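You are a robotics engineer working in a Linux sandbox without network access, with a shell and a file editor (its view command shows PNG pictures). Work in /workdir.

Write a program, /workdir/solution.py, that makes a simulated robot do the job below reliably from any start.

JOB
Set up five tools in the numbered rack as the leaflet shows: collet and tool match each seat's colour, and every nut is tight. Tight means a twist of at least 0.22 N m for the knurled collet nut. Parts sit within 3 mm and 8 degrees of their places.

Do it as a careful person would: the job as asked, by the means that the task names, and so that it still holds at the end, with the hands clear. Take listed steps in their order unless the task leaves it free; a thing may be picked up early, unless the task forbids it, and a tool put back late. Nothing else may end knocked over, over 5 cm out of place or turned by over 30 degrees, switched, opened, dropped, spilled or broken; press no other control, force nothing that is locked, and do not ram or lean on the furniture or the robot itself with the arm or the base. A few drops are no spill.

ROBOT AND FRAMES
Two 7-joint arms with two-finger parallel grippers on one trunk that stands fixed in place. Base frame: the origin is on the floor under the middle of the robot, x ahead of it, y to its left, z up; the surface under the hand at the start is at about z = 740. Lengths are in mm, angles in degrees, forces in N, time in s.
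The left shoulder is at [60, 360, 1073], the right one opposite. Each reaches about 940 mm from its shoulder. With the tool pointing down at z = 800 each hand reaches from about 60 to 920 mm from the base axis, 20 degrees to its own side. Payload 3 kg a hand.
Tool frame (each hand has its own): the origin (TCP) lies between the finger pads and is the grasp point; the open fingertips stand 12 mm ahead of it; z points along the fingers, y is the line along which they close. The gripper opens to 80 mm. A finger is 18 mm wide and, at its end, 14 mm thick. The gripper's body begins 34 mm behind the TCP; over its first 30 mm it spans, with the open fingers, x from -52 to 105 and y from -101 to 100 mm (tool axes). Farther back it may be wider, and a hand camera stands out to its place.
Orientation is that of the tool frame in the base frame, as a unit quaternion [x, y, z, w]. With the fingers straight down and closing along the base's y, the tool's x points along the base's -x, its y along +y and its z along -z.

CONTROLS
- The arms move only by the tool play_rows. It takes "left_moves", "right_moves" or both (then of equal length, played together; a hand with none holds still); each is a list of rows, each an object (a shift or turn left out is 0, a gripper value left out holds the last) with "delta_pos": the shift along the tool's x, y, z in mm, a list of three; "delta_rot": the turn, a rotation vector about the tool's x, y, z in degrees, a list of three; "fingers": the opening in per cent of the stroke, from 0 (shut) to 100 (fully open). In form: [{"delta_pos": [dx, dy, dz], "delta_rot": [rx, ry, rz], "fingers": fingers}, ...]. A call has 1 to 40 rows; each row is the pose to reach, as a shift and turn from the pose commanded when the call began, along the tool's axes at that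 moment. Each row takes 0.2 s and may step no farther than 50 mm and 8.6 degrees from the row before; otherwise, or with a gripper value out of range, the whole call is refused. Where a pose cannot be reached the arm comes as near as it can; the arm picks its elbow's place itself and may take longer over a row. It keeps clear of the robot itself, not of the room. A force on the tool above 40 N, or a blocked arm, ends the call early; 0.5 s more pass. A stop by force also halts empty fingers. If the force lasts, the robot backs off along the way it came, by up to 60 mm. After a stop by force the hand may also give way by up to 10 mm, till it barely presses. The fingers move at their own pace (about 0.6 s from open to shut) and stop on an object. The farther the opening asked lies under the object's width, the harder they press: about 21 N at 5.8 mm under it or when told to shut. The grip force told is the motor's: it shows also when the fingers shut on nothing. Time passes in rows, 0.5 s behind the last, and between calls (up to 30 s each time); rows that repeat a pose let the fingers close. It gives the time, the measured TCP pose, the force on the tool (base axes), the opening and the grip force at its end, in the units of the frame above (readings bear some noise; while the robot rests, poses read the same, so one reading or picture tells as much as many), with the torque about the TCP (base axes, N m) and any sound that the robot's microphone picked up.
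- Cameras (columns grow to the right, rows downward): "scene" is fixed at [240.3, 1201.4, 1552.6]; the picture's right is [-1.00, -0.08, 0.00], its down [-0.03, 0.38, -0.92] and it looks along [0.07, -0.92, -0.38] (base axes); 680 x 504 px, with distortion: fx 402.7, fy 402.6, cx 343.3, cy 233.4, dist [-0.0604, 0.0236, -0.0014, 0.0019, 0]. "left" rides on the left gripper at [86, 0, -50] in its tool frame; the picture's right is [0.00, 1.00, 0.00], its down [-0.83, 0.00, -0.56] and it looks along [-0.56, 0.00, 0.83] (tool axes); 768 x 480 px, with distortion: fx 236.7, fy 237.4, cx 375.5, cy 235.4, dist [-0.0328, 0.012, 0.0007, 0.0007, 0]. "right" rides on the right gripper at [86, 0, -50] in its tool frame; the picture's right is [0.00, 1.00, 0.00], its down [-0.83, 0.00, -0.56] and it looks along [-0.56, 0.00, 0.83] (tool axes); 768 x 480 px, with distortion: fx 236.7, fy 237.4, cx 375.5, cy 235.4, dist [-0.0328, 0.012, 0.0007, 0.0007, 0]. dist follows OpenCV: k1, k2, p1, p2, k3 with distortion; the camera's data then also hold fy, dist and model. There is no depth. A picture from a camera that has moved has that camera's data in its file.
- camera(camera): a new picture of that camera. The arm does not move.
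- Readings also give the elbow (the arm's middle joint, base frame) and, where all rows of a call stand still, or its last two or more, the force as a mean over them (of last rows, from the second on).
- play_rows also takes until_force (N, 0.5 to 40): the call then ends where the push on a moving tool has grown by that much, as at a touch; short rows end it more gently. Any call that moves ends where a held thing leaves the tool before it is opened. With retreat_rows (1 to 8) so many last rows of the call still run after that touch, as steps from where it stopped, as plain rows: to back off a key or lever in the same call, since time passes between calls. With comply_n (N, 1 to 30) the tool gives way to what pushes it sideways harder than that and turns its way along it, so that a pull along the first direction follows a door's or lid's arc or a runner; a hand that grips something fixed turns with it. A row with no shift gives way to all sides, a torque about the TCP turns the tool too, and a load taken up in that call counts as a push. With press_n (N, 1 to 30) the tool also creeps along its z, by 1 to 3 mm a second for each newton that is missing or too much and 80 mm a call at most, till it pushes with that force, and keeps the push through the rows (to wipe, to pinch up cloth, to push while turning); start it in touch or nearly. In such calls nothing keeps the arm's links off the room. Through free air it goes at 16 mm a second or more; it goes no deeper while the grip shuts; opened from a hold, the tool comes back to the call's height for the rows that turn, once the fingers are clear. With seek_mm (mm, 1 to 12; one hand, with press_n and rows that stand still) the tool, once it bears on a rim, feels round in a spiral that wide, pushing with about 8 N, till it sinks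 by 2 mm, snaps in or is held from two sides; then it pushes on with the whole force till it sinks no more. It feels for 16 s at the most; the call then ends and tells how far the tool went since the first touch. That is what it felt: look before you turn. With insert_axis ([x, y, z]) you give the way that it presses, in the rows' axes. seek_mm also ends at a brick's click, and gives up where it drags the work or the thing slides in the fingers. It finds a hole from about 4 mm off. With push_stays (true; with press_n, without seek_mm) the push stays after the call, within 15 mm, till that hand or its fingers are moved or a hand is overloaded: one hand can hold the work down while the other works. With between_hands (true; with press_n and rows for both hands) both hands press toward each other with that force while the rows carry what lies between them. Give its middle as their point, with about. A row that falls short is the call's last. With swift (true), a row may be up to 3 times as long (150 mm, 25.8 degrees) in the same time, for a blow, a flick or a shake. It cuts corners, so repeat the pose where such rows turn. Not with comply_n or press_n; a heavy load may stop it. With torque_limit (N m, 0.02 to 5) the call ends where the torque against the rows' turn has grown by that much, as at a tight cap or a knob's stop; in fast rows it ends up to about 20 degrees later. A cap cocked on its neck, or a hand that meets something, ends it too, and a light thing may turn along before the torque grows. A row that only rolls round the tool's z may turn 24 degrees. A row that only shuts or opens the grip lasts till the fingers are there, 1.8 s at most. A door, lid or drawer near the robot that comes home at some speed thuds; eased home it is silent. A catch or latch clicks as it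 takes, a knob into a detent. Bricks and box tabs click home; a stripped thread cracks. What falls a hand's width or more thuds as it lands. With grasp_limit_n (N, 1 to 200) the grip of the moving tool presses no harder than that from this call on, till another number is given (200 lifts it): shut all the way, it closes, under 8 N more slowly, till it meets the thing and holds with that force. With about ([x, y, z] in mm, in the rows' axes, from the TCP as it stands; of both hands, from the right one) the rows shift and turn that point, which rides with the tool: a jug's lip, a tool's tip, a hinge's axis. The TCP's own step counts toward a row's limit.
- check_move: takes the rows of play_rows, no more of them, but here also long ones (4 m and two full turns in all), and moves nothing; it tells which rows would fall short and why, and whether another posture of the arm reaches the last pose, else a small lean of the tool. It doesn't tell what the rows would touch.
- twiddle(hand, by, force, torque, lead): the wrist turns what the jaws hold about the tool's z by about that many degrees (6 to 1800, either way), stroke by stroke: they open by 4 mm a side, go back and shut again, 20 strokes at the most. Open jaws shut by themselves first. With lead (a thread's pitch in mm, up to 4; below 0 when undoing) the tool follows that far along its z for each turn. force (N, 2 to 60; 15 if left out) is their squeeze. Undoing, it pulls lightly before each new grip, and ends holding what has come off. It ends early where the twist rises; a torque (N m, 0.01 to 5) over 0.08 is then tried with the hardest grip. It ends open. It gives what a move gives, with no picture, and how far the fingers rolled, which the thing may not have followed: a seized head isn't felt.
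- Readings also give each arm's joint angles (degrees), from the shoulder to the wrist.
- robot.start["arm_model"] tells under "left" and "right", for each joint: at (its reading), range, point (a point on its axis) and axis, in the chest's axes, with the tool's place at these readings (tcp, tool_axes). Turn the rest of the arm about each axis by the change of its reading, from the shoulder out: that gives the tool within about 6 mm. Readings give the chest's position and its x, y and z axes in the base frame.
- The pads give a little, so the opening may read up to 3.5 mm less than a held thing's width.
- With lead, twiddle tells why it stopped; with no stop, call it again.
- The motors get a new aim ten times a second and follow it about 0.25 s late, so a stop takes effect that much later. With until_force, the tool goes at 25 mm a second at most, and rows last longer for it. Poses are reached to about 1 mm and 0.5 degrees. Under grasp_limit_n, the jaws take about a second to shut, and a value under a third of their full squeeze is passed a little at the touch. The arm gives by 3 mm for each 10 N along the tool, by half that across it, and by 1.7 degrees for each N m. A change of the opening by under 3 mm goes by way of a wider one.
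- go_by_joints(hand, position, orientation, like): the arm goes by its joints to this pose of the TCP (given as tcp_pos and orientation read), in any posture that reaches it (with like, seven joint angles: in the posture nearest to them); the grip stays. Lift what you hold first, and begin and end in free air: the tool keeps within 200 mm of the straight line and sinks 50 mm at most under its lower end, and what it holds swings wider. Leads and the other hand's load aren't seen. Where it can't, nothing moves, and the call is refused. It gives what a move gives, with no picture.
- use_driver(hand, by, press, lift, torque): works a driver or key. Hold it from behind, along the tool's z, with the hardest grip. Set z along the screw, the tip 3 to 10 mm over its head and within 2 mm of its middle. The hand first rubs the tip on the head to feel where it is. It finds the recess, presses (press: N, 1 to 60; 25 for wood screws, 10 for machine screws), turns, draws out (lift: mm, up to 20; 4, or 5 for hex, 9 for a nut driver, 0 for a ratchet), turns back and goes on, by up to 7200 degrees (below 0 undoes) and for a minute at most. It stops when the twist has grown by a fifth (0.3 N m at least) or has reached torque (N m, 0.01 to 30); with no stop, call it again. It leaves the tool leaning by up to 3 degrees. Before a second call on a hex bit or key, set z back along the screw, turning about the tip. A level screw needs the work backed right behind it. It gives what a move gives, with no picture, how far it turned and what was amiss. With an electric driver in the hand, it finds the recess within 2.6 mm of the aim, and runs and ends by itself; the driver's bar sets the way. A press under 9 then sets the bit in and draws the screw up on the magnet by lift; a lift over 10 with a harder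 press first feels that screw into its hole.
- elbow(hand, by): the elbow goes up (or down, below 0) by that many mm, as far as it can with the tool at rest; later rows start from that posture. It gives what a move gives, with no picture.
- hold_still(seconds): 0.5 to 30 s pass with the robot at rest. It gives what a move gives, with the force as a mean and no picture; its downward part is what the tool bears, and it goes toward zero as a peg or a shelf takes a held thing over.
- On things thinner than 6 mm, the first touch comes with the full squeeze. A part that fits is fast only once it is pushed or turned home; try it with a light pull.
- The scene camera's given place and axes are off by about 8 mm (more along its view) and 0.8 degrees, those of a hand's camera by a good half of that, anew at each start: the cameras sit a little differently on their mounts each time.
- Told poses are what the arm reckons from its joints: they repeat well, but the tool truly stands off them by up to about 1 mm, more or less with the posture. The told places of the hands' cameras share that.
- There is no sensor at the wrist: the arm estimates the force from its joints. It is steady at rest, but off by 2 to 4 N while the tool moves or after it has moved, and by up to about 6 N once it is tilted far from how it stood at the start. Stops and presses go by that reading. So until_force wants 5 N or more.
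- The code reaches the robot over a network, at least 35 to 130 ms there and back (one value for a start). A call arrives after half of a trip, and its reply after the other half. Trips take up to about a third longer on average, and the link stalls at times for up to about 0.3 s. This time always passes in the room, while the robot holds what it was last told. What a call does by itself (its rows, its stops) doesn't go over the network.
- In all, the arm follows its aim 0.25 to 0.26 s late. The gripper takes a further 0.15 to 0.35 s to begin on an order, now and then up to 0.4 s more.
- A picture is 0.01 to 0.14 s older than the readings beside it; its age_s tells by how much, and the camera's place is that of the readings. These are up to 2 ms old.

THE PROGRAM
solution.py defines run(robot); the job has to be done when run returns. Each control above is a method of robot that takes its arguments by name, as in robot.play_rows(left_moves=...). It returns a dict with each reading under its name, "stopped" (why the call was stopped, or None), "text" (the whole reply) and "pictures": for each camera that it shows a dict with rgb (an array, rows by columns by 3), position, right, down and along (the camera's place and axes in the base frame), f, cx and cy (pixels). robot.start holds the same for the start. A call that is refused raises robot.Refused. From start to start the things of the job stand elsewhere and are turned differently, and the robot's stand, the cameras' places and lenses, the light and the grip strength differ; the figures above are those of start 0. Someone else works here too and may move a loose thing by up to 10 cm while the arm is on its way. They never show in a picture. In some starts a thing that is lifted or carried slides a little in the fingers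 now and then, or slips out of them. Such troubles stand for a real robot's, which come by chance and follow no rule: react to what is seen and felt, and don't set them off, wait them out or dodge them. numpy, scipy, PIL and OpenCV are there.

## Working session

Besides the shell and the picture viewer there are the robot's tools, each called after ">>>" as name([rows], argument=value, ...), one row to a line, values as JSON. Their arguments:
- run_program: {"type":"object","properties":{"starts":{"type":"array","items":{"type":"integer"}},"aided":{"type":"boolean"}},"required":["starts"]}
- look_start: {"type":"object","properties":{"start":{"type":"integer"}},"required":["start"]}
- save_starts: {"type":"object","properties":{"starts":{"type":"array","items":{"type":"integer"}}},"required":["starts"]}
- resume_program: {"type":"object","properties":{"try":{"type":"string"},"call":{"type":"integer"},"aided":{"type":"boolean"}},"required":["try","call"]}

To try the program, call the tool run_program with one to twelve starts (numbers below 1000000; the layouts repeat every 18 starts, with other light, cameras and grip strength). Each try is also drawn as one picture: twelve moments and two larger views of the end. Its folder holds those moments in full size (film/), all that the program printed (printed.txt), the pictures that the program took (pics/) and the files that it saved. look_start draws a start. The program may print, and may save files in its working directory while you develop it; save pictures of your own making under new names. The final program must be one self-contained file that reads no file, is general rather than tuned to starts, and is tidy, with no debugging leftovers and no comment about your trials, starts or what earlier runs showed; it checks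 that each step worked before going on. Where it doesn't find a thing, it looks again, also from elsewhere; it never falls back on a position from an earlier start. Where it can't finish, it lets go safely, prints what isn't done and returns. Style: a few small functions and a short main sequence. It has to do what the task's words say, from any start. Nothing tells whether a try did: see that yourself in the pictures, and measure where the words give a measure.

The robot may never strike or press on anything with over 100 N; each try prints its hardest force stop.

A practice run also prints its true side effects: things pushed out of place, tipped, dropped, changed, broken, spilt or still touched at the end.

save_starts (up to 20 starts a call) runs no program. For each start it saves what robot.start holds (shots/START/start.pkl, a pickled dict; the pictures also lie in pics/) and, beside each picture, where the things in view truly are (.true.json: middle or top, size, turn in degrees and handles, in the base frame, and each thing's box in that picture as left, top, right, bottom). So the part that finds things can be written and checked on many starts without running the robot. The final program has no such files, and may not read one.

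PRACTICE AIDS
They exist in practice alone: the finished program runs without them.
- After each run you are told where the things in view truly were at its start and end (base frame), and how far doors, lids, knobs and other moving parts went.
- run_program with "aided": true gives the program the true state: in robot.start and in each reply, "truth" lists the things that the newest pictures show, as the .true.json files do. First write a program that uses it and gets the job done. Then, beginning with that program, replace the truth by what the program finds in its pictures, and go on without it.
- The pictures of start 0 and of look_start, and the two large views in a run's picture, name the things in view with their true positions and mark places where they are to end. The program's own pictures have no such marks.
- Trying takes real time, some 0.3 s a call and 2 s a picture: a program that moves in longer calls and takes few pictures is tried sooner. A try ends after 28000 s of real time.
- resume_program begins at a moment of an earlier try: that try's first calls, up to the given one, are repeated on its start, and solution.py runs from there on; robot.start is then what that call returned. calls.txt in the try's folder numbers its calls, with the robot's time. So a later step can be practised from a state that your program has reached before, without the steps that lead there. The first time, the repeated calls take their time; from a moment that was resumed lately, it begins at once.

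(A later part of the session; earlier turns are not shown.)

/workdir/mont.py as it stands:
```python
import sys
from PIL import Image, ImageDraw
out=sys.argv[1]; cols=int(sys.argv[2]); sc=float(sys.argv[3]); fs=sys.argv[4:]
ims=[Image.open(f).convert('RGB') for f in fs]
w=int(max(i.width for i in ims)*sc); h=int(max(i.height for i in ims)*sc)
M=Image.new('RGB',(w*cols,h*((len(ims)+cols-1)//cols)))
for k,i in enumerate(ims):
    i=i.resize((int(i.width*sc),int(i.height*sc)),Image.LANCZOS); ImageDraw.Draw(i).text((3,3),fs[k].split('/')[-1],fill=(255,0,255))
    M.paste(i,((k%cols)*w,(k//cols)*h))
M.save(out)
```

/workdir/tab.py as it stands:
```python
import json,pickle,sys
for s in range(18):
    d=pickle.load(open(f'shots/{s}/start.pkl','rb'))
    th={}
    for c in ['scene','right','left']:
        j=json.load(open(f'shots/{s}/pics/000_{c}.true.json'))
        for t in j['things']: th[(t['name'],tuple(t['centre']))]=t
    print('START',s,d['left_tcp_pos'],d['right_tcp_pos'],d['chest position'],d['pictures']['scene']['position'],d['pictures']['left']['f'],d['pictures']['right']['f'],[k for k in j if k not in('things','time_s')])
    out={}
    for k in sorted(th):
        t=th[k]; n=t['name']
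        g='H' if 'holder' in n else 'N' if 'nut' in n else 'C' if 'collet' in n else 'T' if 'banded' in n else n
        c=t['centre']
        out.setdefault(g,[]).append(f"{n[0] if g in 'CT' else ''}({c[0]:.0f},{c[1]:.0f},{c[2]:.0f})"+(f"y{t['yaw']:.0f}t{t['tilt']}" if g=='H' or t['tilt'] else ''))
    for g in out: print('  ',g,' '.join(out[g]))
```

```bash
cd /workdir && cat src/a_head.py src/b_shapes.py src/c_view.py
```

```text
"""Set up five tools in the numbered rack: holders, then collets, then tools, then nuts, done up tight.

Lengths are in mm and angles in degrees; places are in the base frame unless said otherwise.
"""
import functools
import itertools
from dataclasses import dataclass, replace

import cv2
import numpy as np
from scipy import ndimage
from scipy.optimize import approx_fprime, least_squares
from scipy.spatial import cKDTree
from scipy.spatial.transform import Rotation

X, Y, Z = np.eye(3)
TABLE = 740.0


# ---------------------------------------------------------------- geometry

def norm(v):
    return np.linalg.norm(v, axis=-1)


def unit(v):
    return v / np.maximum(norm(v), 1e-9)[..., None]


def turn(axis, degrees):
    return Rotation.from_rotvec(np.multiply.outer(np.radians(degrees), axis)).as_matrix()


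def rotvec(matrix):
    return np.degrees(Rotation.from_matrix(matrix).as_rotvec())


def down(yaw=0.0, pitch=0.0):
    """Tool axes with the fingers down; a positive pitch leans the fingers toward the camera's side."""
    return turn(Z, yaw) @ np.diag([-1.0, 1.0, -1.0]) @ turn(Y, pitch)


def lattice(xs, ys, zs):
    return np.stack(np.meshgrid(xs, ys, zs, indexing="ij"), -1).astype(float)


def circle(radius, count):
    angles = np.arange(count) * 2 * np.pi / count
    return radius * np.c_[np.cos(angles), np.sin(angles), np.zeros(count)]


def frames(axes, toward):
    """Frames, as rows, with z along the axes and x as near to a given way as can be."""
    side = unit(np.cross(axes, toward))
    return np.stack([np.cross(side, axes), side, axes], -2)


def disc(radius):
    return np.uint8(np.hypot(*np.ogrid[-radius:radius + 1, -radius:radius + 1]) < radius + 0.5)


# ---------------------------------------------------------------- what the things look like

WOOD = np.array([0.60, 0.46, 0.34])
SHANKS = {"red": 8, "yellow": 6, "green": 12, "blue": 7, "white": 10}
FLUTES = {"red": "mirror", "yellow": "mirror", "green": "mirror", "blue": "black", "white": "black"}
MATERIALS = [*SHANKS, "steel", "slate", "black", "wood", "mirror"]
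RACK_TOP = TABLE + 72
SEATS = lattice([0], np.arange(2, -3, -1) * 74, [0]).reshape(-1, 3)  # from the middle of the rack's top
LABELS = SEATS + [-32.8, 21.5, 0]
RANDOM = np.random.default_rng(0)


class Shape:
    """A turned part. Its profile runs from the bottom round the outside into the bore: (height, radius, material)."""

    def __init__(self, name, profile, mark, rests):
        self.name, self.profile = name, profile
        self.mark = mark  # its most telling patch: material, height, size
        self.rests = rests  # the tilts at which it can lie
        self.heights, self.radii = np.array([row[:2] for row in profile], float).T
        self.half = self.heights.max()
        self.cloud = self.surface(2.0)[0]

    def surface(self, step):
        points, labels = [], []
        for (h0, r0, _), (h1, r1, material) in itertools.pairwise(self.profile):
            for h, r in np.linspace((h0, r0), (h1, r1), int(np.hypot(h1 - h0, r1 - r0) / step) + 2):
                points.append(circle(r, int(2 * np.pi * r / step) + 1) + h * Z)
                labels += [MATERIALS.index(material)] * len(points[-1])
        return np.vstack(points), np.array(labels)

    def depth(self, axes):
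        """How far below its middle the part reaches."""
        up = np.clip(axes[..., 2:], -1, 1)
        return (self.radii * np.sqrt(1 - up ** 2) - self.heights * up).max(-1)

    def sketches(self):
        """The sketches for every 6 degrees between the part's axis and the line of sight."""
        cell = norm(self.cloud).max() / 70
        surface = self.surface(cell / 2)
        return [np.array(column) for column in zip(*(sketch(*surface, a, cell) for a in range(0, 181, 6)))]


def sketch(points, labels, angle, cell, count=96):
    """What shows of a surface from one side: patches and their materials, edges with their normals and materials."""
    frame = turn(Y, angle)
    local = points @ frame
    order = np.argsort(local[:, 2])
    nearest = np.full((161, 161), -1)
    nearest[tuple((np.rint(local[order, :2] / cell).astype(int) + 80).T)] = order
    image = np.where(nearest < 0, -1, labels[nearest])
    normals, share = np.zeros(image.shape + (3,)), np.zeros(image.shape)
    rim = np.zeros(image.shape, bool)
    for label in np.unique(image)[1:]:
        patch = ndimage.binary_opening(image == label)
        slope = np.stack(np.gradient(cv2.GaussianBlur(patch.astype(float), None, 2)), -1)
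        normals[patch] = -unit(slope[patch]) @ frame.T[:2]
        rim |= patch & ~ndimage.binary_erosion(patch)
        share[patch] = 3 if MATERIALS[label] in SHANKS else 0.5 if MATERIALS[label] == "mirror" else 1
    depth = ndimage.maximum_filter(np.where(nearest < 0, -99, local[nearest, 2]), 3)
    places = np.dstack([*(np.indices(image.shape) - 80) * cell, depth]) @ frame.T

    def spread(weights, number):
        total = np.cumsum(weights)
        return np.unravel_index(np.searchsorted(total, (np.arange(number) + RANDOM.random(number)) / number * total[-1]), image.shape)

    inner, edge = spread(share * ~rim, count // 2), spread(share * rim, count)
    return np.float32(places[inner]), image[inner], np.float32(places[edge]), np.float32(normals[edge]), image[edge]


def collet_shape(colour):
    bore = SHANKS[colour] / 2 + 0.2
    profile = [(-10, 0, ""), (-10, bore, "black"), (-16, bore, "black"), (-16, 6.5, "mirror"), (7, 9.5, "mirror"),
               (9, 8.8, "mirror"), (16, 8.8, colour), (16, bore, colour), (0, bore, "black"), (0, 0, "black")]
    return Shape(f"{colour} collet", profile, (colour, 14, 7), (0, 83, 180))


def tool_shape(colour):
    radius, flutes = SHANKS[colour] / 2, FLUTES[colour]
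    profile = [(-37.5, 0, ""), (-37.5, radius, "mirror"), (-1.5, radius, "mirror"), (9.5, radius, colour),
               (35, radius, flutes), (37.5, 0, flutes)]
    return Shape(f"{colour} tool", profile, (colour, 4, 4), (90,))


HOLDER = Shape("holder", [(-61, 0, ""), (-61, 4, "black"), (-56, 5.2, "black"), (-53, 3, "black"), (-46, 3, "black"),
                          (-46, 7.5, "black"), (-43, 8.2, "black"), (6.5, 15.9, "steel"), (6.5, 23, "black"),
                          (24.5, 23, "black"), (24.5, 12, "black"), (48.5, 12, "black"), (61.5, 12.4, "mirror"),
                          (61.5, 10, "black"), (40, 7, "black"), (40, 0, "black")],
               ("black", 20, 14), (0, 15, 76, 90, 180))
NUT = Shape("nut", [(6, 0, ""), (6, 12, "black"), (-12, 12, "black"), (-12, 17, "steel"), (9, 17, "mirror"),
                    (12, 14.5, "mirror"), (12, 6.8, "steel"), (7, 6.8, "black"), (7, 0, "black")],
            ("steel", 12, 11), (0, 90, 180))
COLLETS = {colour: collet_shape(colour) for colour in SHANKS}
TOOLS = {colour: tool_shape(colour) for colour in SHANKS}


@dataclass(eq=False)
class Part:
    shape: Shape
    middle: np.ndarray
    axis: np.ndarray
    score: float = 1.0

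    def at(self, height):
        return self.middle + height * self.axis

    def cloud(self):
        return self.middle + self.shape.cloud @ frames(self.axis, X + 0.1 * Y)

    def core(self):
        """Points along the axis and the part's radius at each."""
        heights = np.linspace(-0.7, 0.7, 9) * self.shape.half
        cloud = self.shape.cloud
        return self.at(heights[:, None]), np.array([norm(cloud[abs(cloud[:, 2] - h) < 2, :2]).max() for h in heights])


# ---------------------------------------------------------------- pictures

class View:
    """A hand camera's picture, corrected for its mount and its colour cast, with each pixel's likely material."""

    def __init__(self, picture, mount, gain):
        self.picture = picture
        self.remount(mount)
        self.log = np.log(picture["rgb"] * gain + 0.02).astype(np.float32)
        looks = materials(cv2.GaussianBlur(self.log, None, 0.6))
        self.materials = np.uint8(255 * np.vstack([looks[material] for material in MATERIALS]))
        self.clear = np.zeros(self.log.shape[:2], np.float32)  # where the gripper hides nothing
        self.clear[3:285, 3:-3] = 1

    def remount(self, mount):
        told = np.array([self.picture[axis] for axis in ("right", "down", "along")]).T
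        self.axes = told @ turn(mount[3:], 1)
        self.eye = self.picture["position"] + told @ mount[:3]

    def pixels(self, points):
        f, fy, cx, cy = (float(self.picture[name]) for name in ("f", "fy", "cx", "cy"))
        k1, k2, p1, p2, k3 = map(float, self.picture["dist"])
        local = (np.float32(points) - np.float32(self.eye)) @ np.float32(self.axes)
        depth = np.maximum(local[..., 2], 1)
        x, y = local[..., 0] / depth, local[..., 1] / depth
        r = np.minimum(x * x + y * y, 5)
        scale = 1 + r * (k1 + r * (k2 + r * k3)) + 2 * (p1 * y + p2 * x)
        return np.stack([f * (x * scale + p2 * r) + cx, fy * (y * scale + p1 * r) + cy], -1)

    def looks_like(self, material, pixels):
        """How much pixels look like a material, given by its name or by a number for each pixel."""
        number = MATERIALS.index(material) if isinstance(material, str) else material
        return sample(self.materials, pixels + np.float32(np.multiply.outer(number, [0, len(self.log)]))) / np.float32(255)


def materials(log):
    """How much each pixel looks like each material, from 0 to 1."""
    def over(value, limit, softness=0.05):
        return 0.5 + 0.5 * np.tanh((value - limit) / (2 * softness))

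    light = np.exp(log).mean(2)
    redness, blueness = log[..., 0] - log[..., 1], log[..., 2] - log[..., 1]
    grey = over(0.19, np.hypot(redness - 0.05, blueness + 0.04), 0.02)
    wood = over(0.2, np.hypot(redness - 0.3, blueness + 0.38), 0.02) * over(light, 0.11, 0.015)
    lit, area = (cv2.GaussianBlur(image, None, 25) + 0.02 for image in (wood * light / 0.48, wood))
    light = light / (lit / area) ** 0.8  # the wood nearby tells how deep the shade is
    return {"red": over(redness, 0.6) * over(blueness, -0.5) * over(light, 0.12, 0.02),
            "yellow": over(-0.75, blueness) * over(0.42, redness, 0.02) * over(light, 0.2, 0.02),
            "green": over(-0.12, redness) * over(-0.2, blueness),
            "blue": over(-0.1, redness) * over(blueness, 0.17),
            "white": grey * over(light, 0.42),
            "steel": grey * over(light, 0.27, 0.03),
            "slate": grey * over(0.45, light, 0.03),
            "mirror": 0.5 + 0.5 * grey * over(light, 0.2, 0.03),
            "black": over(0.22, light, 0.025),
            "wood": wood}


def colour_gain(pictures):
    """The gain per colour that gives the bench's wood its usual look."""
    return WOOD / np.median(np.vstack([picture["rgb"][:285:4, ::4].reshape(-1, 3) for picture in pictures]), 0)


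def sample(image, pixels):
    """Bilinear values of an image at any array of pixel places; 0 outside it."""
    flat = pixels.reshape(-1, 2)
    padded = np.pad(flat, ((0, -len(flat) % 512), (0, 0))).reshape(-1, 512, 2)
    values = cv2.remap(image, padded, None, cv2.INTER_LINEAR).reshape((-1,) + image.shape[2:])
    return values[:len(flat)].reshape(pixels.shape[:-1] + image.shape[2:])


def fused(views, material, points):
    """How much points in space look like a material, trusting most the views from right above them."""
    total, weights = 0, 1e-3
    for view in views:
        pixels = view.pixels(points)
        weight = sample(view.clear, pixels) * unit(np.float32(view.eye - points))[..., 2] ** 8
        total, weights = total + weight * view.looks_like(material, pixels), weights + weight
    return total / weights
```

```bash
cd /workdir && cat src/d_fixtures.py src/e_parts.py
```

```text
# ---------------------------------------------------------------- finding the fixtures

@dataclass
class Fixture:
    """A thing that stands flat on the bench: the middle of its top and its turn."""
    top: np.ndarray
    yaw: float

    def at(self, points):
        return self.top + points @ turn(Z, self.yaw).T


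def outline(half_x, half_y):
    along = np.linspace(-0.95, 0.95, 8)
    corners = np.vstack([lattice(along, [-1, 1], [0]).reshape(-1, 3), lattice([-1, 1], along, [0]).reshape(-1, 3)])
    return corners * [half_x, half_y, 0]


def rectangle(material, half_x, half_y):
    """Marks of a rectangle: its material lies just inside of its outline, and not just outside."""
    return [(material, outline(half_x + d, half_y + d), -np.sign(d) / 2) for d in (-7, -2, 2, 7)]


def find_fixture(views, height, marks):
    """Where marks (material, points, weight) on a level face fit the views best, and how well."""
    corner, cell = np.array([200.0, -700.0]), 2.0
    plane = lattice(corner[0] + cell * np.arange(500), corner[1] + cell * np.arange(700), [height])[:, :, 0]
    maps = {material: fused(views, material, plane) for material in {mark[0] for mark in marks}}
    best = (0, Fixture(np.array([650, 0, height]), 0.0))
    for reach, step, swing, notch in (((300, 560), 8, 30, 3), ((9, 9), 0.5, 3, 0.2)):
        found = best[1]
        tops = found.top + lattice(*(np.arange(-r, r, step) for r in reach), [0]).reshape(-1, 3)
        for yaw in found.yaw + np.arange(-swing, swing + notch, notch):
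            score = 0
            for material, points, weight in marks:
                cells = np.float32((tops[:, None, :2] + (points @ turn(Z, yaw).T)[:, :2] - corner) / cell)
                score = score + weight * sample(maps[material], cells[..., ::-1]).mean(1)
            if score.max() > best[0]:
                best = (score.max(), Fixture(tops[score.argmax()], yaw))
    return best


def find_rack(views):
    marks = [(colour, LABELS, 1) for colour in SHANKS if colour != "white"]
    marks += [(colour, LABELS - 37 * Y, -1) for colour in SHANKS if colour != "white"]
    return find_fixture(views, RACK_TOP, marks + 3 * rectangle("steel", 42, 190))


def read_labels(views, rack):
    """The colour of each seat's label."""
    window = rack.at(LABELS[:, None] + lattice(range(-12, 13, 3), range(-15, 16, 3), [0]).reshape(-1, 3))
    looks = {colour: fused(views, colour, window).mean(1) * (colour != "white") for colour in SHANKS}
    return max(itertools.permutations(SHANKS), key=lambda order: sum(looks[c][i] for i, c in enumerate(order)))


def label_sightings(views, rack, colours, reach):
    """The middle of each coloured label in each view that shows all of it: (view, label number, pixel)."""
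    window = lattice(np.arange(-7 - reach, 7.1 + reach, 0.5), np.arange(-10 - reach, 10.1 + reach, 0.5), [0])
    for view, (number, colour) in itertools.product(views, enumerate(colours)):
        points = rack.at(LABELS[number] + window.reshape(-1, 3))
        pixels = view.pixels(points)
        weight = view.looks_like(colour, pixels) ** 2
        steep = unit(view.eye - points[0])[2] > 0.55
        if colour != "white" and steep and sample(view.clear, pixels).min() > 0.9 and 500 < weight.sum() < 1500:
            yield view, number, view.pixels(weight @ points / weight.sum())


def calibrate(views, rack, colours):
    """How a camera really sits on its mount, and where it then sees the rack, from the rack's labels."""
    def apply(guess):
        for view in views:
            view.remount(guess[:6])
        return Fixture(rack.top + np.r_[guess[6:8], 0], rack.yaw + guess[8])

    def misses(guess):
        labels = apply(guess).at(LABELS)
        errors = [(view.pixels(labels[number]) - pixel) / 0.4 for view, number, pixel in sightings]
        return np.r_[np.ravel(errors), guess / spread]

    spread = np.array([8, 8, 8, 0.8, 0.8, 0.8, 20, 20, 2])
    guess = np.zeros(9)
    for reach in (9, 4, 3):
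        sightings = list(label_sightings(views, apply(guess), colours, reach))
        guess = least_squares(misses, guess, lambda g: approx_fprime(g, misses, spread / 100), loss="soft_l1").x
    calibrate.info = (len(sightings), np.std(misses(guess)[:-9]) * 0.4, np.sqrt(np.diag(np.linalg.inv((lambda J: J.T @ J)(approx_fprime(guess, misses, spread / 100))))))  # DEV
    return guess[:6], apply(guess)


class Bench:
    """The fixtures and the loose parts on the bench, with a map of how high things reach."""
    CORNER, CELL = np.array([150.0, -800.0]), 2.0
    GRID = lattice(CORNER[0] + CELL * np.arange(500), CORNER[1] + CELL * np.arange(820), [TABLE])[:, :, 0]

    def __init__(self, views, rack):
        self.rack, self.loose, self.seated = rack, [], []
        self.solid = np.float32(self.GRID[..., 2])
        self.clutter = self.solid.copy()
        self.add(rack, 43, 191)
        self.add(rack, 13, 215, -60)
        self.add(rack, 9, 175, 7)
        score, self.stand = find_fixture(views, TABLE + 18, rectangle("slate", 119, 47))
        self.add(self.stand, 120, 48)
        self.info = [score, self.stand]  # DEV
        score, block = find_fixture(views, RACK_TOP, rectangle("blue", 104, 74.5))
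        self.info += [score, block]  # DEV
        if score > 0.3:
            self.add(block, 105, 75.5)
        foot = lattice([0], np.linspace(-200, 200, 21), [0]).reshape(-1, 3)
        ends = lattice([10, 20], [-222, -215, 215, 222], [0]).reshape(-1, 3)
        marks = [("white", foot + d * X, np.sign(d) / 2) for d in (-9, -3, 3, 9)] + [("wood", ends, 0.3)]
        score, leaflet = find_fixture(views, TABLE, marks + [("white", foot + 130 * X, 0.5)])
        self.info += [score, leaflet]  # DEV
        if score > 0.9:
            self.add(Fixture(leaflet.at(146 * X), leaflet.yaw), 150, 216, 260, slope=np.tan(np.radians(60)))

    def add(self, fixture, half_x, half_y, height=0, slope=0):
        local = (self.GRID - fixture.top) @ turn(Z, fixture.yaw)
        inside = (abs(local[..., :2]) <= [half_x, half_y]).all(2)
        self.solid = np.maximum(self.solid, np.float32(inside * (fixture.top[2] + height + slope * local[..., 0])))

    def cells(self, points):
        cells = np.rint((points[..., :2] - self.CORNER) / self.CELL).astype(int)
        return tuple(np.moveaxis(np.clip(cells, 0, np.array(self.solid.shape) - 1), -1, 0))

    def floor(self, points):
        return self.solid[self.cells(points)]

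    def relief(self, without=()):
        heights = np.maximum(self.solid, self.clutter)
        for part in self.loose + self.seated:
            if part not in without:
                cloud = part.cloud()
                np.maximum.at(heights, self.cells(cloud), np.float32(cloud[:, 2]))
        return heights

    def note_clutter(self, views):
        """Whatever else hides the wood from every side is taken to stand there."""
        self.clutter[:] = TABLE
        standing = ~ndimage.binary_dilation(self.relief() > TABLE, disc(8))
        for height in range(4, 61, 8):
            points = self.GRID[standing] + height * Z
            bare = [sample(v.clear, p) * (v.looks_like("wood", p) + v.looks_like("yellow", p))
                    for v in views for p in [v.pixels(points)]]
            standing[standing] = np.max(bare, 0) < 0.6
            standing = ndimage.binary_opening(standing, disc(1))
            self.clutter[ndimage.binary_dilation(standing, disc(2))] = TABLE + height + 6

    def best_views(self, views, point, count=4):
        """The nearest views that have a free line of sight to a point."""
        def shows(view):
            line = np.linspace(point + 12 * Z, view.eye, 60)
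            return sample(view.clear, view.pixels(point + circle(9, 4))).min() > 0.9 and all(line[:, 2] > self.floor(line))

        return sorted(filter(shows, views), key=lambda view: norm(view.eye - point))[:count]


# ---------------------------------------------------------------- finding the parts

def likeness(shape, views, middles, axes):
    """How well the views show a part in each of many poses, from about 0 to 1."""
    total, weights = 0, 1e-9
    for view in views:
        sight = view.eye - middles
        angle = np.degrees(np.arccos(np.clip(np.sum(unit(sight) * axes, 1), -1, 1)))
        patches, paints, edges, normals, rims = (column[np.rint(angle / 6).astype(int)] for column in shape.sketches)
        frame, origin = np.float32(frames(axes, sight)), np.float32(middles[:, None])
        across = normals * np.float32(1.5 * norm(sight) / view.picture["f"])[:, None, None]
        on, inside, outside = (view.pixels(origin + p @ frame) for p in (patches, edges - across, edges + across))
        contrast = np.tanh(norm(sample(view.log, inside) - sample(view.log, outside)) / 0.6)
        polarity = view.looks_like(rims, inside) - view.looks_like(rims, outside)
        seen_on, seen_edge = sample(view.clear, on), sample(view.clear, outside)
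        trust = (150 / norm(sight)) ** 2
        total = total + trust * (0.3 * (seen_on * view.looks_like(paints, on)).mean(1)
                                 + (seen_edge * (0.35 * contrast + 0.35 * polarity)).mean(1))
        weights = weights + trust * np.maximum(0.3 * seen_on.mean(1) + 0.7 * seen_edge.mean(1), 0.5)
    return total / weights


def fit(shape, views, middles, axes, settle, shift=3.0, swing=8.0, rounds=9):
    """The best pose near some guesses; settle() turns any poses into ones that the part can really have."""
    for shrink in 0.7 ** np.arange(rounds):
        middles, axes = settle(middles, axes)
        scores = likeness(shape, views, middles, axes)
        best = np.argsort(-scores)[:8]
        part = Part(shape, middles[best[0]], axes[best[0]], scores[best[0]])
        if part.score < 0.4 - 0.25 * shrink:
            break
        kept = np.resize(best, 96 if swing else 40)
        noise = RANDOM.normal(size=(2, len(kept), 3)) * shrink
        noise[:, :len(best)] = 0
        middles, axes = middles[kept] + shift * noise[0], unit(axes[kept] + np.radians(swing) * noise[1])
    return part


def search(shape, views, bench, area, tilts, seeds=60):
    """The likeliest poses of parts that rest within an area (low and high corner), the best first."""
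    material, height, size = shape.mark
    ground = lattice(*(np.arange(low, high, 3) for low, high in zip(*area)), [0])[:, :, 0]
    ground[..., 2] = bench.floor(ground)
    axes = np.vstack([circle(np.sin(t), int(1 + 23.9 * np.sin(t))) + np.cos(t) * Z for t in np.radians(tilts)])
    lifts = np.unique(np.rint((shape.depth(axes) + height * axes[:, 2]) / 4) * 4)
    marks = np.max([fused(views, material, ground + lift * Z) for lift in lifts], 0)
    marks = ndimage.gaussian_filter(marks * (ground[..., 2] < RACK_TOP + 10), size / 6)
    promise = marks - 0.7 * ndimage.gaussian_filter(marks, size) - 0.2 * (ground[..., 2] > TABLE)
    offsets = lattice(*[np.linspace(-0.6, 0.6, 3) * size] * 2, [0]).reshape(-1, 1, 3)
    found = []
    while len(found) < seeds and promise.max() > 0.06:
        seed = ground[np.unravel_index(promise.argmax(), promise.shape)]
        promise[norm(ground - seed) < 1.6 * size] = 0
        if near := bench.best_views(views, seed + lifts[0] * Z):
            middles = (seed + offsets - height * axes).reshape(-1, 3)
            found.append(fit(shape, near, middles, np.tile(axes, (9, 1)), resting(shape, seed[2]), swing=8 * (len(axes) > 1)))
    return distinct(found)


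def resting(shape, level):
    return lambda middles, axes: (np.c_[middles[:, :2], level + shape.depth(axes)], axes)


def distinct(parts):
    """Of parts that claim the same room, the one that shows best; a holder goes before smaller parts."""
    kept = []
    for part in sorted(parts, key=lambda part: -part.score - 0.1 * (part.shape is HOLDER)):
        if not any(overlap(part, other) for other in kept):
            kept.append(part)
    return kept


def overlap(one, other):
    (a, a_radii), (b, b_radii) = one.core(), other.core()
    return (norm(a[:, None] - b) < 0.55 * (a_radii[:, None] + b_radii)).any()
```

```bash
cd /workdir && cat dev/base0.py dev/kin0.py dev/lib.py dev/data.py dev/t_det.py
```

```text
import numpy as np, time, pickle
from scipy.spatial.transform import Rotation as Rot
def unit(v):
    v=np.asarray(v,float); return v/np.linalg.norm(v)
def rot(axis,deg): return Rot.from_rotvec(unit(axis)*np.radians(deg)).as_matrix()
DOWN=np.diag([-1.,1,-1]); Z=np.array([0,0,1.])
def down(yaw=0,pitch=0): return rot(Z,yaw)@DOWN@rot([0,1,0],pitch)
class Hand:
    def __init__(s,robot,side):
        s.robot=robot; s.side=side; s.read(robot.start if "t" in robot.start else robot.hold_still(seconds=0.5)); s.sync()
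    def read(s,r):
        k=s.side+'_'; s.r=r
        s.p=np.array(r[k+'tcp_pos'],float); s.R=Rot.from_quat(r[k+'orientation']).as_matrix()
        s.F=np.array(r[k+'wrist_force']); s.T=np.array(r[k+'torque']); s.gap=r[k+'finger_gap']; s.q=np.array(r[k+'joint angles']); s.gf=r[k+'grip_force']
        return r
    def sync(s): s.cp=s.p.copy(); s.cR=s.R.copy()
    def row(s,p,R,f=None):
        d={'delta_pos':(s.cR.T@(p-s.cp)).tolist(),'delta_rot':np.degrees(Rot.from_matrix(s.cR.T@R).as_rotvec()).tolist()}
        if f is not None: d['fingers']=float(np.clip(f/0.8,0,100))
        return d
    def move(s,p=None,R=None,f=None,step=40,turn=8,hold=0,**kw):
        p=s.cp.copy() if p is None else np.array(p,float); R=s.cR.copy() if R is None else R
        w=Rot.from_matrix(s.cR.T@R).as_rotvec()
        n=int(max(1,np.ceil(np.linalg.norm(p-s.cp)/step),np.ceil(np.degrees(np.linalg.norm(w))/turn)))
        poses=[(s.cp+(p-s.cp)*i/n,s.cR@Rot.from_rotvec(w*i/n).as_matrix()) for i in range(1,n+1)]+[(p,R)]*hold
        for i in range(0,len(poses),40):
            ch=poses[i:i+40]
            r=s.read(s.robot.play_rows(**{s.side+'_moves':[s.row(a,b,f) for a,b in ch]},**kw))
            s.cp,s.cR=ch[-1]
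            if r['stopped']:
                print('STOPPED',s.side,r['stopped']); s.sync(); break
        if 'press_n' in kw or 'comply_n' in kw: s.sync()
        return r
    def show(s,tag=''):
        print(f"{tag} t={s.r['t']} p={s.p} err={np.round(s.p-s.cp,2)} rerr={np.round(np.degrees(Rot.from_matrix(s.R@s.cR.T).as_rotvec()),2)} F={s.F} T={s.T} gap={s.gap} gf={s.gf} q={s.q}")
    def pic(s):
        r=s.robot.camera(camera=s.side); s.last=r; return r['pictures'][s.side]
class Chain:
    def __init__(s,model,start):
        C=np.array(start['chest axes']).T; o=np.array(start['chest position'])
        s.at=np.array(model['at']); s.lo,s.hi=np.array(model['range']).T
        s.points=np.array(model['point'])@C.T+o; a=np.array(model['axis'])@C.T; s.axes=a/np.linalg.norm(a,axis=1)[:,None]
        s.tcp=C@np.array(model['tcp'])+o; s.tool=Rot.from_matrix(C@np.array(model['tool_axes']).T).as_matrix()
    def fk(s,q):
        q=np.atleast_2d(q); n=len(q); R=np.tile(np.eye(3),(n,1,1)); t=np.zeros((n,3)); P=[];A=[]
        for j in range(7):
            pj=R@s.points[j]+t; P.append(pj); A.append(R@s.axes[j])
            R=R@Rot.from_rotvec(np.radians(q[:,j]-s.at[j])[:,None]*s.axes[j]).as_matrix()
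            t=pj-R@s.points[j]
        return R@s.tcp+t,R@s.tool,np.stack(P,1),np.stack(A,1)
    def ik(s,p,R,q0,it=60):
        p=np.atleast_2d(p); R=R.reshape(-1,3,3); q=np.broadcast_to(q0,(len(p),7)).copy()
        for k in range(it):
            tp,tR,P,A=s.fk(q)
            e=np.hstack([(p-tp)/300,Rot.from_matrix(R@tR.transpose(0,2,1)).as_rotvec()])
            J=np.concatenate([np.cross(A,tp[:,None]-P)/300,A],2).transpose(0,2,1)
            Ji=J.transpose(0,2,1)@np.linalg.inv(J@J.transpose(0,2,1)+1e-3*np.eye(6))
            g=np.zeros_like(q); g[:,2]=-np.radians(q[:,2])*0.3*(k<it-8)
            dq=(Ji@(e-(J@g[...,None])[...,0])[...,None])[...,0]+g
            dq/=np.maximum(1,np.abs(dq).max(1)/0.3)[:,None]
            q=np.clip(q+np.degrees(dq),s.lo+3,s.hi-3)
        return q,np.linalg.norm(e,axis=1)
np.set_printoptions(suppress=True,linewidth=200)
def go(h,p,o,q0=None):
    q,e=h.k.ik(np.array(p,float),o,h.q if q0 is None else np.array(q0,float))
    if e[0]>.01: print('IK FAIL',q,e)
    h.read(h.robot.go_by_joints(hand=h.side,position=list(map(float,p)),orientation=Rot.from_matrix(o).as_quat().tolist(),like=q[0].tolist()))
    h.cp=np.array(p,float); h.cR=o
def hands(robot):
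    L=Hand(robot,'left'); R=Hand(robot,'right')
    st=robot.start if 'arm_model' in robot.start else pickle.load(open('/workdir/shots/0/start.pkl','rb'))
    for h in(L,R): h.k=Chain(st['arm_model'][h.side],st)
    return L,R
STD=('t','text','pictures','truth','chest position','chest axes')
def extra(r): return {k:v for k,v in r.items() if k not in STD and not k.startswith(('left_','right_')) and 'joints allow' not in k and v is not None}
def sh(h,tag): print(f"{tag} t={h.r['t']} p={h.p} e={np.round(h.p-h.cp,1)} F={h.F} T={h.T} gap={h.gap} gf={h.gf} q7={h.q[6]}",extra(h.r))
def tr(h,name,near=None,tag=''):
    h.pic(); near=h.p if near is None else near
    c=[t for t in h.last['truth'] if name in t['name']]
    if not c: print('   no truth',name); return None
    t=min(c,key=lambda t:np.linalg.norm(np.array(t['centre'])-near)); print('   TRUE',tag,t['name'],t['centre'],'yaw',t['yaw'],'tilt',t['tilt'],t['foot_top_z']); return t
def extra(r): return {k:v for k,v in r.items() if k not in STD and not k.startswith(('left_','right_','stopped')) and 'joints allow' not in k and v is not None}
def exact(h,p,R=None,tol=.35):
    h.move(p,R)
    for i in range(6):
        e=(h.p-p)
        if np.linalg.norm(e[:2])<tol: break
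        if np.linalg.norm(h.p-h.cp)>1.6: h.cp=h.p.copy()
        h.move(p+Z*(0.7 if i%2==0 else 0)-[.4*e[0],.4*e[1],0])
def probe(h,p,depth,R=None,f=6):
    exact(h,p,R); p0=h.p.copy(); c=h.cp.copy(); cR=h.cR
    n=int(depth/2)
    r=h.read(h.robot.play_rows(**{h.side+'_moves':[h.row(c-Z*depth*i/n,cR) for i in range(1,n+1)]},until_force=f))
    h.cp=np.array([c[0],c[1],h.p[2]]) if r['stopped'] else c-Z*depth
    return p0
import glob,sys,time
sys.path.insert(0,'/workdir/dev')
from data import *
for _f in sorted(glob.glob('/workdir/src/*.py')): exec(compile(open(_f).read(),_f,'exec'))
np.set_printoptions(suppress=True,precision=2,linewidth=200)
def cal(s): return pickle.load(open(f'/workdir/dev/cal/{s}.pkl','rb'))
def sviews(s):
    S=survey(s); c=cal(s); return [View(p,*c[side][:2]) for side in S for p in S[side]]
def tpart(t):
    n=t['name'].split(); sh=HOLDER if 'holder' in n else NUT if 'nut' in n else COLLETS[n[0]] if 'collet' in n else TOOLS[n[0]]
    return Part(sh,np.array(t['centre']),turn(Z,t['yaw'])@turn(Y,t['tilt'])@Z)
def overlay(v,p,size=240,mm=None,dots=True):
    mm=mm or norm(p.shape.cloud).max()*1.6; c=v.pixels(p.middle); r=np.abs(v.pixels(p.middle+mm*v.axes.T[:2])-c).max(); k=size/2/r
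    im=cv2.warpAffine(np.exp(v.log),np.array([[k,0,size/2-k*c[0]],[0,k,size/2-k*c[1]]]),(size,size),flags=cv2.INTER_CUBIC); im=np.uint8(np.clip(im,0,1)**.8*255)
    s=v.eye-p.middle; e=p.shape.sketches[2][int(round(np.degrees(np.arccos(np.clip(unit(s)@p.axis,-1,1)))/6))]
    if dots:
      for u in (v.pixels(p.middle+e@frames(p.axis,s))-c)*k+size/2: cv2.circle(im,(int(round(u[0])),int(round(u[1]))),1,(0,255,255),-1)
    cv2.putText(im,f'{likeness(p.shape,[v],p.middle[None],p.axis[None])[0]:.2f}',(2,14),0,.5,(255,0,255),1); return im
import glob,json,cv2,pickle,numpy as np
def load(png):
    j=json.load(open(png[:-4]+'.json')); j['rgb']=cv2.imread(png)[...,::-1].copy(); return j
def survey(s):
    d=glob.glob(f'/workdir/runs/01[67]_start{s}')[0]
    return {side:[load(p) for p in sorted(glob.glob(f'{d}/pics/*_{side}.png'))] for side in('left','right')}
def truth(s):
    th={}
    for c in ['scene','right','left']:
        for t in json.load(open(f'/workdir/shots/{s%18}/pics/000_{c}.true.json'))['things']: th[(t['name'],tuple(t['centre']))]=t
    return list(th.values())
def save(n,im):
    if im.dtype!=np.uint8: im=np.clip(im*255.,0,255).astype(np.uint8)
    cv2.imwrite('/workdir/v/'+n+'.png',im[...,::-1] if im.ndim==3 else im)
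def grid(ims,cols):
    ims=list(ims)+[np.zeros_like(ims[0])]*(-len(ims)%cols)
    return np.vstack([np.hstack(ims[i:i+cols]) for i in range(0,len(ims),cols)])
from lib import *
for s in map(int,sys.argv[1:]):
    V=sviews(s); T=[tpart(t) for t in truth(s)]; t0=time.time(); r=cal(s)['left'][2]; B=Bench(V,r); t1=time.time()
    print('START',s,' '.join(f'{B.info[i]:.2f}{(B.info[i+1].top-r.top)[:2].round()}{B.info[i+1].yaw:.1f}' for i in(0,2,4)),end=' ')
    F=distinct([p for sh in [HOLDER,NUT,*COLLETS.values()] for p in search(sh,V,B,((260,-600),(980,640)),sh.rests if sh is HOLDER else (0,)) if p.score>.4]); o=''
    for sh in [HOLDER,NUT,*COLLETS.values()]:
        n=5 if sh in(HOLDER,NUT) else 1; G=[f for f in F if f.shape is sh]; B.loose+=G[:n]
        miss=[p.middle[:2] for p in T if p.shape is sh and not any(norm(p.middle-f.middle)<12 for f in G[:n])]
        o+=f' {sh.name[:3]} '+'/'.join(f'{f.score:.2f}' for f in G[n-1:n+1])+(f' MISS{miss}' if miss else '')
    B.loose+=[p for p in T if 'tool' in p.shape.name]
    B.note_clutter(V); print(f'{t1-t0:.0f}s {time.time()-t1:.0f}s\n   ',o)
    save(f'rel{s}',(B.relief()-725)/110)
    pickle.dump((B.solid,B.clutter,[(p.shape.name,p.middle,p.axis) for p in B.loose]),open(f'cal/b{s}.pkl','wb'))
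```

```bash
cd /workdir; cat dev/e12.py; cat dev/e11.py dev/e10.py; python tab.py | cut -c1-330
```

```text
def run(robot):
    L,R=hands(robot)
    np.set_printoptions(precision=1)
    def e(): return (L.p-L.cp).round(1)
    def re(): return np.degrees(Rot.from_matrix(L.R@L.cR.T).as_rotvec())
    for P in ([600,200,960],[630,-50,960]):
      P=np.array(P,float)
      for rep in range(3):
        L.move(P+[40*rep,30,50],down(0)); L.move(P); o=[e()]; r=[re()]
        for k in range(1,7): L.move(P-Z*k*(4,4,1.2)[rep],step=2); o.append(e()); r.append(re())
        print(*o); print('     rot',*r)
    L.move([1100,200,960]); sh(L,'far'); L.sync(); L.move([700,200,960]); sh(L,'back'); print(re())
    print({k:v for k,v in robot.check_move(left_moves=[{'delta_pos':[-400,0,0]}]).items() if k not in('pictures',) and not k.startswith(('left_','right_'))})
VIEWS=[(340,400,0,10),(600,480,-80,15),(720,400,0,-5),(690,130,0,-5),(560,130,70,20),(480,270,-20,0),(340,130,0,10)]
def run(robot):
    L,R=hands(robot); t0=time.time()
    R.move([380,-450,1080],down(0))
    for h,s in((L,1),(R,-1)):
        for x,y,yaw,pitch in VIEWS:
            o=down(s*yaw,pitch); h.move(np.array([x,s*y,1040])-o@[86,0,-50],o,step=50,turn=8.5); sh(h,'v'); print(h.q); h.pic()
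        h.move([380,s*450,1080],down(0))
    robot.camera(camera='scene')
    print(time.time()-t0)
def run(robot):
    L,R=hands(robot)
    S=np.array([630.2,3.3,812.])
    def roll(deg,step,**kw):
        n=int(np.ceil(abs(deg)/step)); q=L.q[6]
        r=L.read(robot.play_rows(left_moves=[{'delta_rot':[0,0,deg*i/n]} for i in range(1,n+1)],**kw)); L.cR=L.R if r['stopped'] else L.cR@rot(Z,deg)
        if r['stopped']: L.sync()
        if deg>0: print('roll',deg,step,kw,'got',round(q-L.q[6],1),'T',L.T,'p',L.p,'gap',L.gap,bool(r['stopped']),extra(r))
        return (q-L.q[6])/.92
    L.move(f=46); roll(-120,24)
    for z in (75.5,78):
     for step in (3,12):
      for lim in (0.3,0.38,0.46,0.55):
        exact(L,S+Z*z); L.move(f=0)
        a=roll(96,step,torque_limit=lim); L.move(f=46); roll(-a,24)
START 0 [498.7, 291.3, 1092.7] [614.3, -183.5, 1032.0] [0.0, 0.1, 1072.9] [ 240.3 1201.4 1552.6] 236.7 236.7 []
   T b(801,-151,781) g(753,-151,781) r(705,-151,781) w(609,-151,781) y(657,-151,781)
   C b(533,77,756) g(709,10,756) r(886,-175,756) w(714,202,756) y(833,123,756)
   N (622,-337,752)
   H (452,386,760)y91t76 (474,225,762)y168t90 (773,361,761)y79t75 (809,250,762)y-53t90 (817,317,760)y13t76
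START 1 [543.4, 183.2, 1052.1] [494.1, -182.0, 1072.8] [-0.0, -0.1, 1072.9] [  30.  1143.1 1575.7] 236.7 236.7 []
   T b(751,-351,781) g(703,-351,781) r(655,-351,781) w(559,-351,781) y(607,-351,781)
   C b(676,-111,756) g(910,-414,756) r(862,-408,756) w(766,-492,756) y(443,-63,756)
   N (667,-434,752)
   H (455,232,762)y83t90 (696,393,762)y36t90 (730,152,762)y-176t90 (743,6,762)y69t90 (900,268,760)y113t76
START 2 [622.4, 107.5, 1045.8] [435.7, -279.2, 1101.9] [-0.1, 0.0, 1072.9] [ -80.1   -4.4 1502.6] 236.7 236.7 []
   T b(751,-351,781) g(703,-351,781) r(655,-351,781) w(559,-351,781) y(607,-351,781)
   C b(744,-124,756) g(703,-172,756) r(412,-98,756) w(695,-501,756) y(442,-313,756)
   N (889,-407,752)
   H (440,22,762)y84t90 (537,171,762)y179t90 (624,383,762)y43t90 (678,148,760)y-19t76 (865,345,762)y105t90
START 3 [665.3, 213.1, 1113.5] [543.4, -317.4, 1091.8] [0.1, -0.0, 1073.1] [-235.4 1487.7 1836.6] 236.7 236.7 []
   T b(751,-351,781) g(703,-351,781) r(655,-351,781) w(559,-351,781) y(607,-351,781)
   C b(680,-131,756) g(586,-424,756) r(469,-256,756) w(472,-38,756) y(664,-57,756)
   N (490,-431,752)
   H (404,49,762)y-18t90 (465,164,762)y84t90 (718,85,760)y161t76 (795,381,762)y154t90 (818,245,762)y51t90
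START 4 [570.4, 294.2, 1068.7] [611.9, -200.6, 1049.6] [-0.1, -0.0, 1073.0] [-258.  1607.1 1759.3] 236.7 236.7 []
   T b(751,-251,781) g(703,-251,781) r(655,-251,781) w(559,-251,781) y(607,-251,781)
   C b(758,-332,756) g(645,-365,756) r(364,-312,756) w(479,17,756) y(665,-73,756)
   N (864,-206,752)
   H (395,276,762)y-159t90 (640,464,762)y-174t90 (688,89,762)y15t90 (718,202,762)y155t90 (782,487,760)y37t76
START 5 [491.9, 151.9, 1025.4] [516.0, -401.1, 1082.2] [0.0, 0.1, 1073.0] [ -71.8 1452.2 1671.8] 236.7 236.7 []
   T b(801,-351,781) g(753,-351,781) r(705,-351,781) w(609,-351,781) y(657,-351,781)
   C b(774,-180,756) g(719,-13,756) r(812,-227,756) w(727,-165,756) y(513,-450,756)
   N (635,-429,752)
   H (433,207,760)y-93t76 (658,383,762)y28t90 (769,116,762)y-129t90 (789,-88,762)y-158t90 (858,266,762)y-69t90
START 6 [479.4, 271.3, 1116.4] [534.5, -214.6, 1017.1] [0.1, 0.2, 1072.9] [-138.1 1149.7 1737.6] 236.7 236.7 []
   T b(801,-201,781) g(753,-201,781) r(705,-201,781) w(609,-201,781) y(657,-201,781)
   C b(542,-286,756) r(663,-321,756) w(577,-404,756) y(555,-83,756)
   N (376,-201,752) (918,-306,752)
   H (545,307,762)y12t90 (743,299,762)y172t90 (773,189,760)y104t76 (790,106,762)y-143t90 (886,338,761)y-120t75
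START 7 [550.1, 232.4, 1044.4] [598.7, -216.9, 1073.8] [0.0, 0.0, 1073.0] [-690.3 1514.9 1994.8] 236.7 236.7 []
   T b(751,-201,781) g(703,-201,781) r(655,-201,781) w(559,-201,781) y(607,-201,781)
   C b(712,-394,756) g(653,124,756) r(667,56,756) w(746,-298,756) y(894,-313,756)
   N (731,-50,752)
   H (381,361,762)y-107t90 (448,170,762)y-126t90 (480,477,762)y-175t90 (731,191,762)y-100t90 (810,465,760)y115t76
START 8 [453.9, 298.2, 1044.9] [565.8, -161.3, 1067.9] [-0.1, -0.1, 1073.0] [ -81.4 1686.1 1604. ] 236.7 236.7 []
   T b(751,-151,781) g(703,-151,781) r(655,-151,781) w(559,-151,781) y(607,-151,781)
   C b(382,-19,756) g(697,229,756) r(459,182,756) w(485,19,756) y(635,-205,756)
   N (730,-26,752)
   H (455,376,762)y-1t90 (462,252,760)y3t76 (556,557,762)y10t90 (682,339,761)y100t75 (855,461,762)y-107t90
START 9 [590.5, 206.6, 1027.8] [615.7, -326.9, 1033.3] [0.0, -0.2, 1073.0] [  36.3 1657.9 1607.4] 236.7 236.7 []
   T b(751,-251,781) g(703,-251,781) r(655,-251,781) w(559,-251,781) y(607,-251,781)
   C b(357,-232,756) g(784,-253,756) r(706,-139,756) w(725,-25,756) y(483,-34,756)
   N (725,-455,752)
   H (361,261,762)y-77t90 (463,428,762)y156t90 (670,100,762)y-62t90 (699,214,762)y9t90 (793,496,762)y63t90
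START 10 [604.1, 344.3, 1097.1] [584.1, -190.3, 1092.7] [0.0, -0.0, 1072.8] [1.2000e+00 1.5434e+03 1.8147e+03] 236.7 236.7 []
   T b(751,-251,781) g(703,-251,781) r(655,-251,781) w(559,-251,781) y(607,-251,781)
   C b(397,7,756) g(790,-83,756) r(731,140,756) w(840,-274,756) y(693,-65,756)
   N (500,-311,752)
   H (384,198,762)y15t90 (415,338,762)y150t90 (617,260,802)y-60t14 (669,119,760)y-100t76 (829,438,762)y-43t90
START 11 [622.4, 106.5, 1097.1] [462.9, -293.1, 1092.8] [0.1, 0.1, 1073.1] [ 131.8 1022.4 1637.2] 236.7 236.7 []
   T b(751,-301,781) g(703,-301,781) r(655,-301,781) w(559,-301,781) y(607,-301,781)
   C b(490,33,756) g(821,-278,756) r(756,-150,756) w(538,-213,756) y(722,-449,756)
   N (447,-77,752)
   H (393,294,762)y108t90 (405,74,762)y81t90 (412,151,760)y164t76 (624,217,802)y-20t14 (666,-11,762)y168t90
START 12 [483.0, 44.8, 1034.4] [586.5, -361.3, 1038.6] [-0.1, -0.0, 1073.0] [ -81.    -4.9 1501.3] 236.7 236.7 []
   T b(751,-351,781) g(703,-351,781) r(655,-351,781) w(559,-351,781) y(607,-351,781)
   C b(672,-70,756) g(748,-227,756) r(462,-128,756) w(667,-420,756) y(878,-374,756)
   N (316,-215,752)
   H (371,-26,762)y-124t90 (431,69,762)y-122t90 (530,364,762)y-169t90 (688,84,760)y-139t76 (800,111,761)y3t75
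START 13 [503.9, 267.0, 1095.7] [638.7, -188.8, 1089.0] [0.0, 0.1, 1072.8] [-816.4 1793.5 2296.9] 236.7 236.7 []
   T b(751,-201,781) g(703,-201,781) r(655,-201,781) w(559,-201,781) y(607,-201,781)
   C b(494,-16,756) g(501,90,756) r(722,80,756) w(524,-224,756) y(725,-60,756)
   N (835,-211,752)
   H (373,350,762)y-9t90 (483,279,762)y93t90 (684,302,760)y0t76 (711,211,762)y-168t90 (868,418,762)y44t90
START 14 [473.7, 234.7, 1110.2] [548.3, -160.6, 1061.4] [-0.0, -0.0, 1073.0] [ 148.1 1167.7 1631. ] 236.7 236.7 []
   T b(751,-251,781) g(703,-251,781) r(655,-251,781) w(559,-251,781) y(607,-251,781)
   C b(457,-420,756) g(884,-327,756) r(807,-219,756) w(442,-370,756) y(691,87,756)
   N (422,-304,752)
   H (412,258,762)y80t90 (446,150,762)y5t90 (449,450,762)y113t90 (730,176,760)y-4t76 (822,362,762)y77t90
START 15 [487.7, 162.6, 1063.7] [505.0, -217.2, 1081.4] [-0.2, -0.0, 1072.9] [  27.8 1412.7 2102.6] 236.7 236.7 []
   T b(801,-301,781) g(753,-301,781) r(705,-301,781) w(609,-301,781) y(657,-301,781)
   C b(729,-20,756) g(540,-23,756) r(755,-423,756) w(488,52,756) y(836,-193,756)
   N (474,-178,752)
   H (513,338,762)y1t90 (540,142,762)y-177t90 (558,215,762)y-66t90 (804,104,762)y-72t90 (859,349,760)y-78t76
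START 16 [612.0, 316.3, 1059.2] [546.4, -208.9, 1028.8] [-0.1, -0.1, 1073.0] [-268.5 1300.  1744.9] 236.7 236.7 []
   T b(751,-151,781) g(703,-151,781) r(655,-151,781) w(559,-151,781) y(607,-151,781)
   C g(605,-207,756) r(661,95,756) w(793,-125,756) y(666,28,756)
   N (426,-40,752) (508,-353,752)
   H (462,334,762)y94t90 (482,119,762)y-171t90 (680,341,761)y-141t75 (735,228,762)y-31t90 (841,497,762)y19t90
START 17 [625.9, 170.1, 1064.2] [413.3, -313.0, 1052.2] [-0.0, -0.0, 1072.9] [-574.5 1568.2 1570.9] 236.7 236.7 []
   T b(801,-301,781) g(753,-301,781) r(705,-301,781) w(609,-301,781) y(657,-301,781)
   C b(781,-442,756) g(522,-453,756) r(631,-507,756) w(544,-230,756) y(475,-306,756)
   N (854,-401,752)
   H (403,304,762)y52t90 (525,44,762)y-82t90 (683,430,761)y99t75 (754,-7,761)y86t75 (879,370,762)y-112t90
```

View /workdir/start0/pics/000_scene.png

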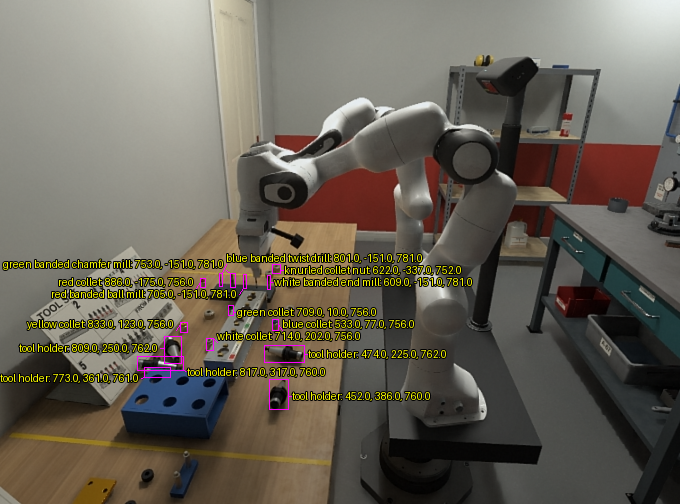

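```bash
cd /workdir && ls runs | tr '\n' ' '; ls runs/016_start0/pics | tr '\n' ' '; python mont.py v/a.png 2 1 runs/016_start0/pics/00{2,3}_left.png runs/016_start0/pics/0{10,12}_right.png && echo ok
```

```text
002_start0 003_start0 004_start0 005_start0 006_start0 007_start0 008_start0 009_start0 010_start0 011_start0 012_start0 013_start0 014_start0 015_start0 016_start0 016_start1 016_start2 016_start3 016_start5 016_start8 017_start10 017_start11 017_start12 017_start13 017_start14 017_start15 017_start16 017_start17 017_start4 017_start6 017_start7 017_start9 018_start1 000_left.json 000_left.png 000_right.json 000_right.png 000_scene.json 000_scene.png 003_left.json 003_left.png 006_left.json 006_left.png 008_left.json 008_left.png 010_left.json 010_left.png 013_left.json 013_left.png 015_left.json 015_left.png 017_left.json 017_left.png 021_right.json 021_right.png 023_right.json 023_right.png 026_right.json 026_right.png 028_right.json 028_right.png 030_right.json 030_right.png 033_right.json 033_right.png 035_right.json 035_right.png 037_scene.json 037_scene.png Traceback (most recent call last):
  File "/workdir/mont.py", line 4, in <module>
    ims=[Image.open(f).convert('RGB') for f in fs]
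         ~~~~~~~~~~^^^
    fp = builtins.open(filename, "rb")
FileNotFoundError: [Errno 2] No such file or directory: 'runs/016_start0/pics/002_left.png'
```

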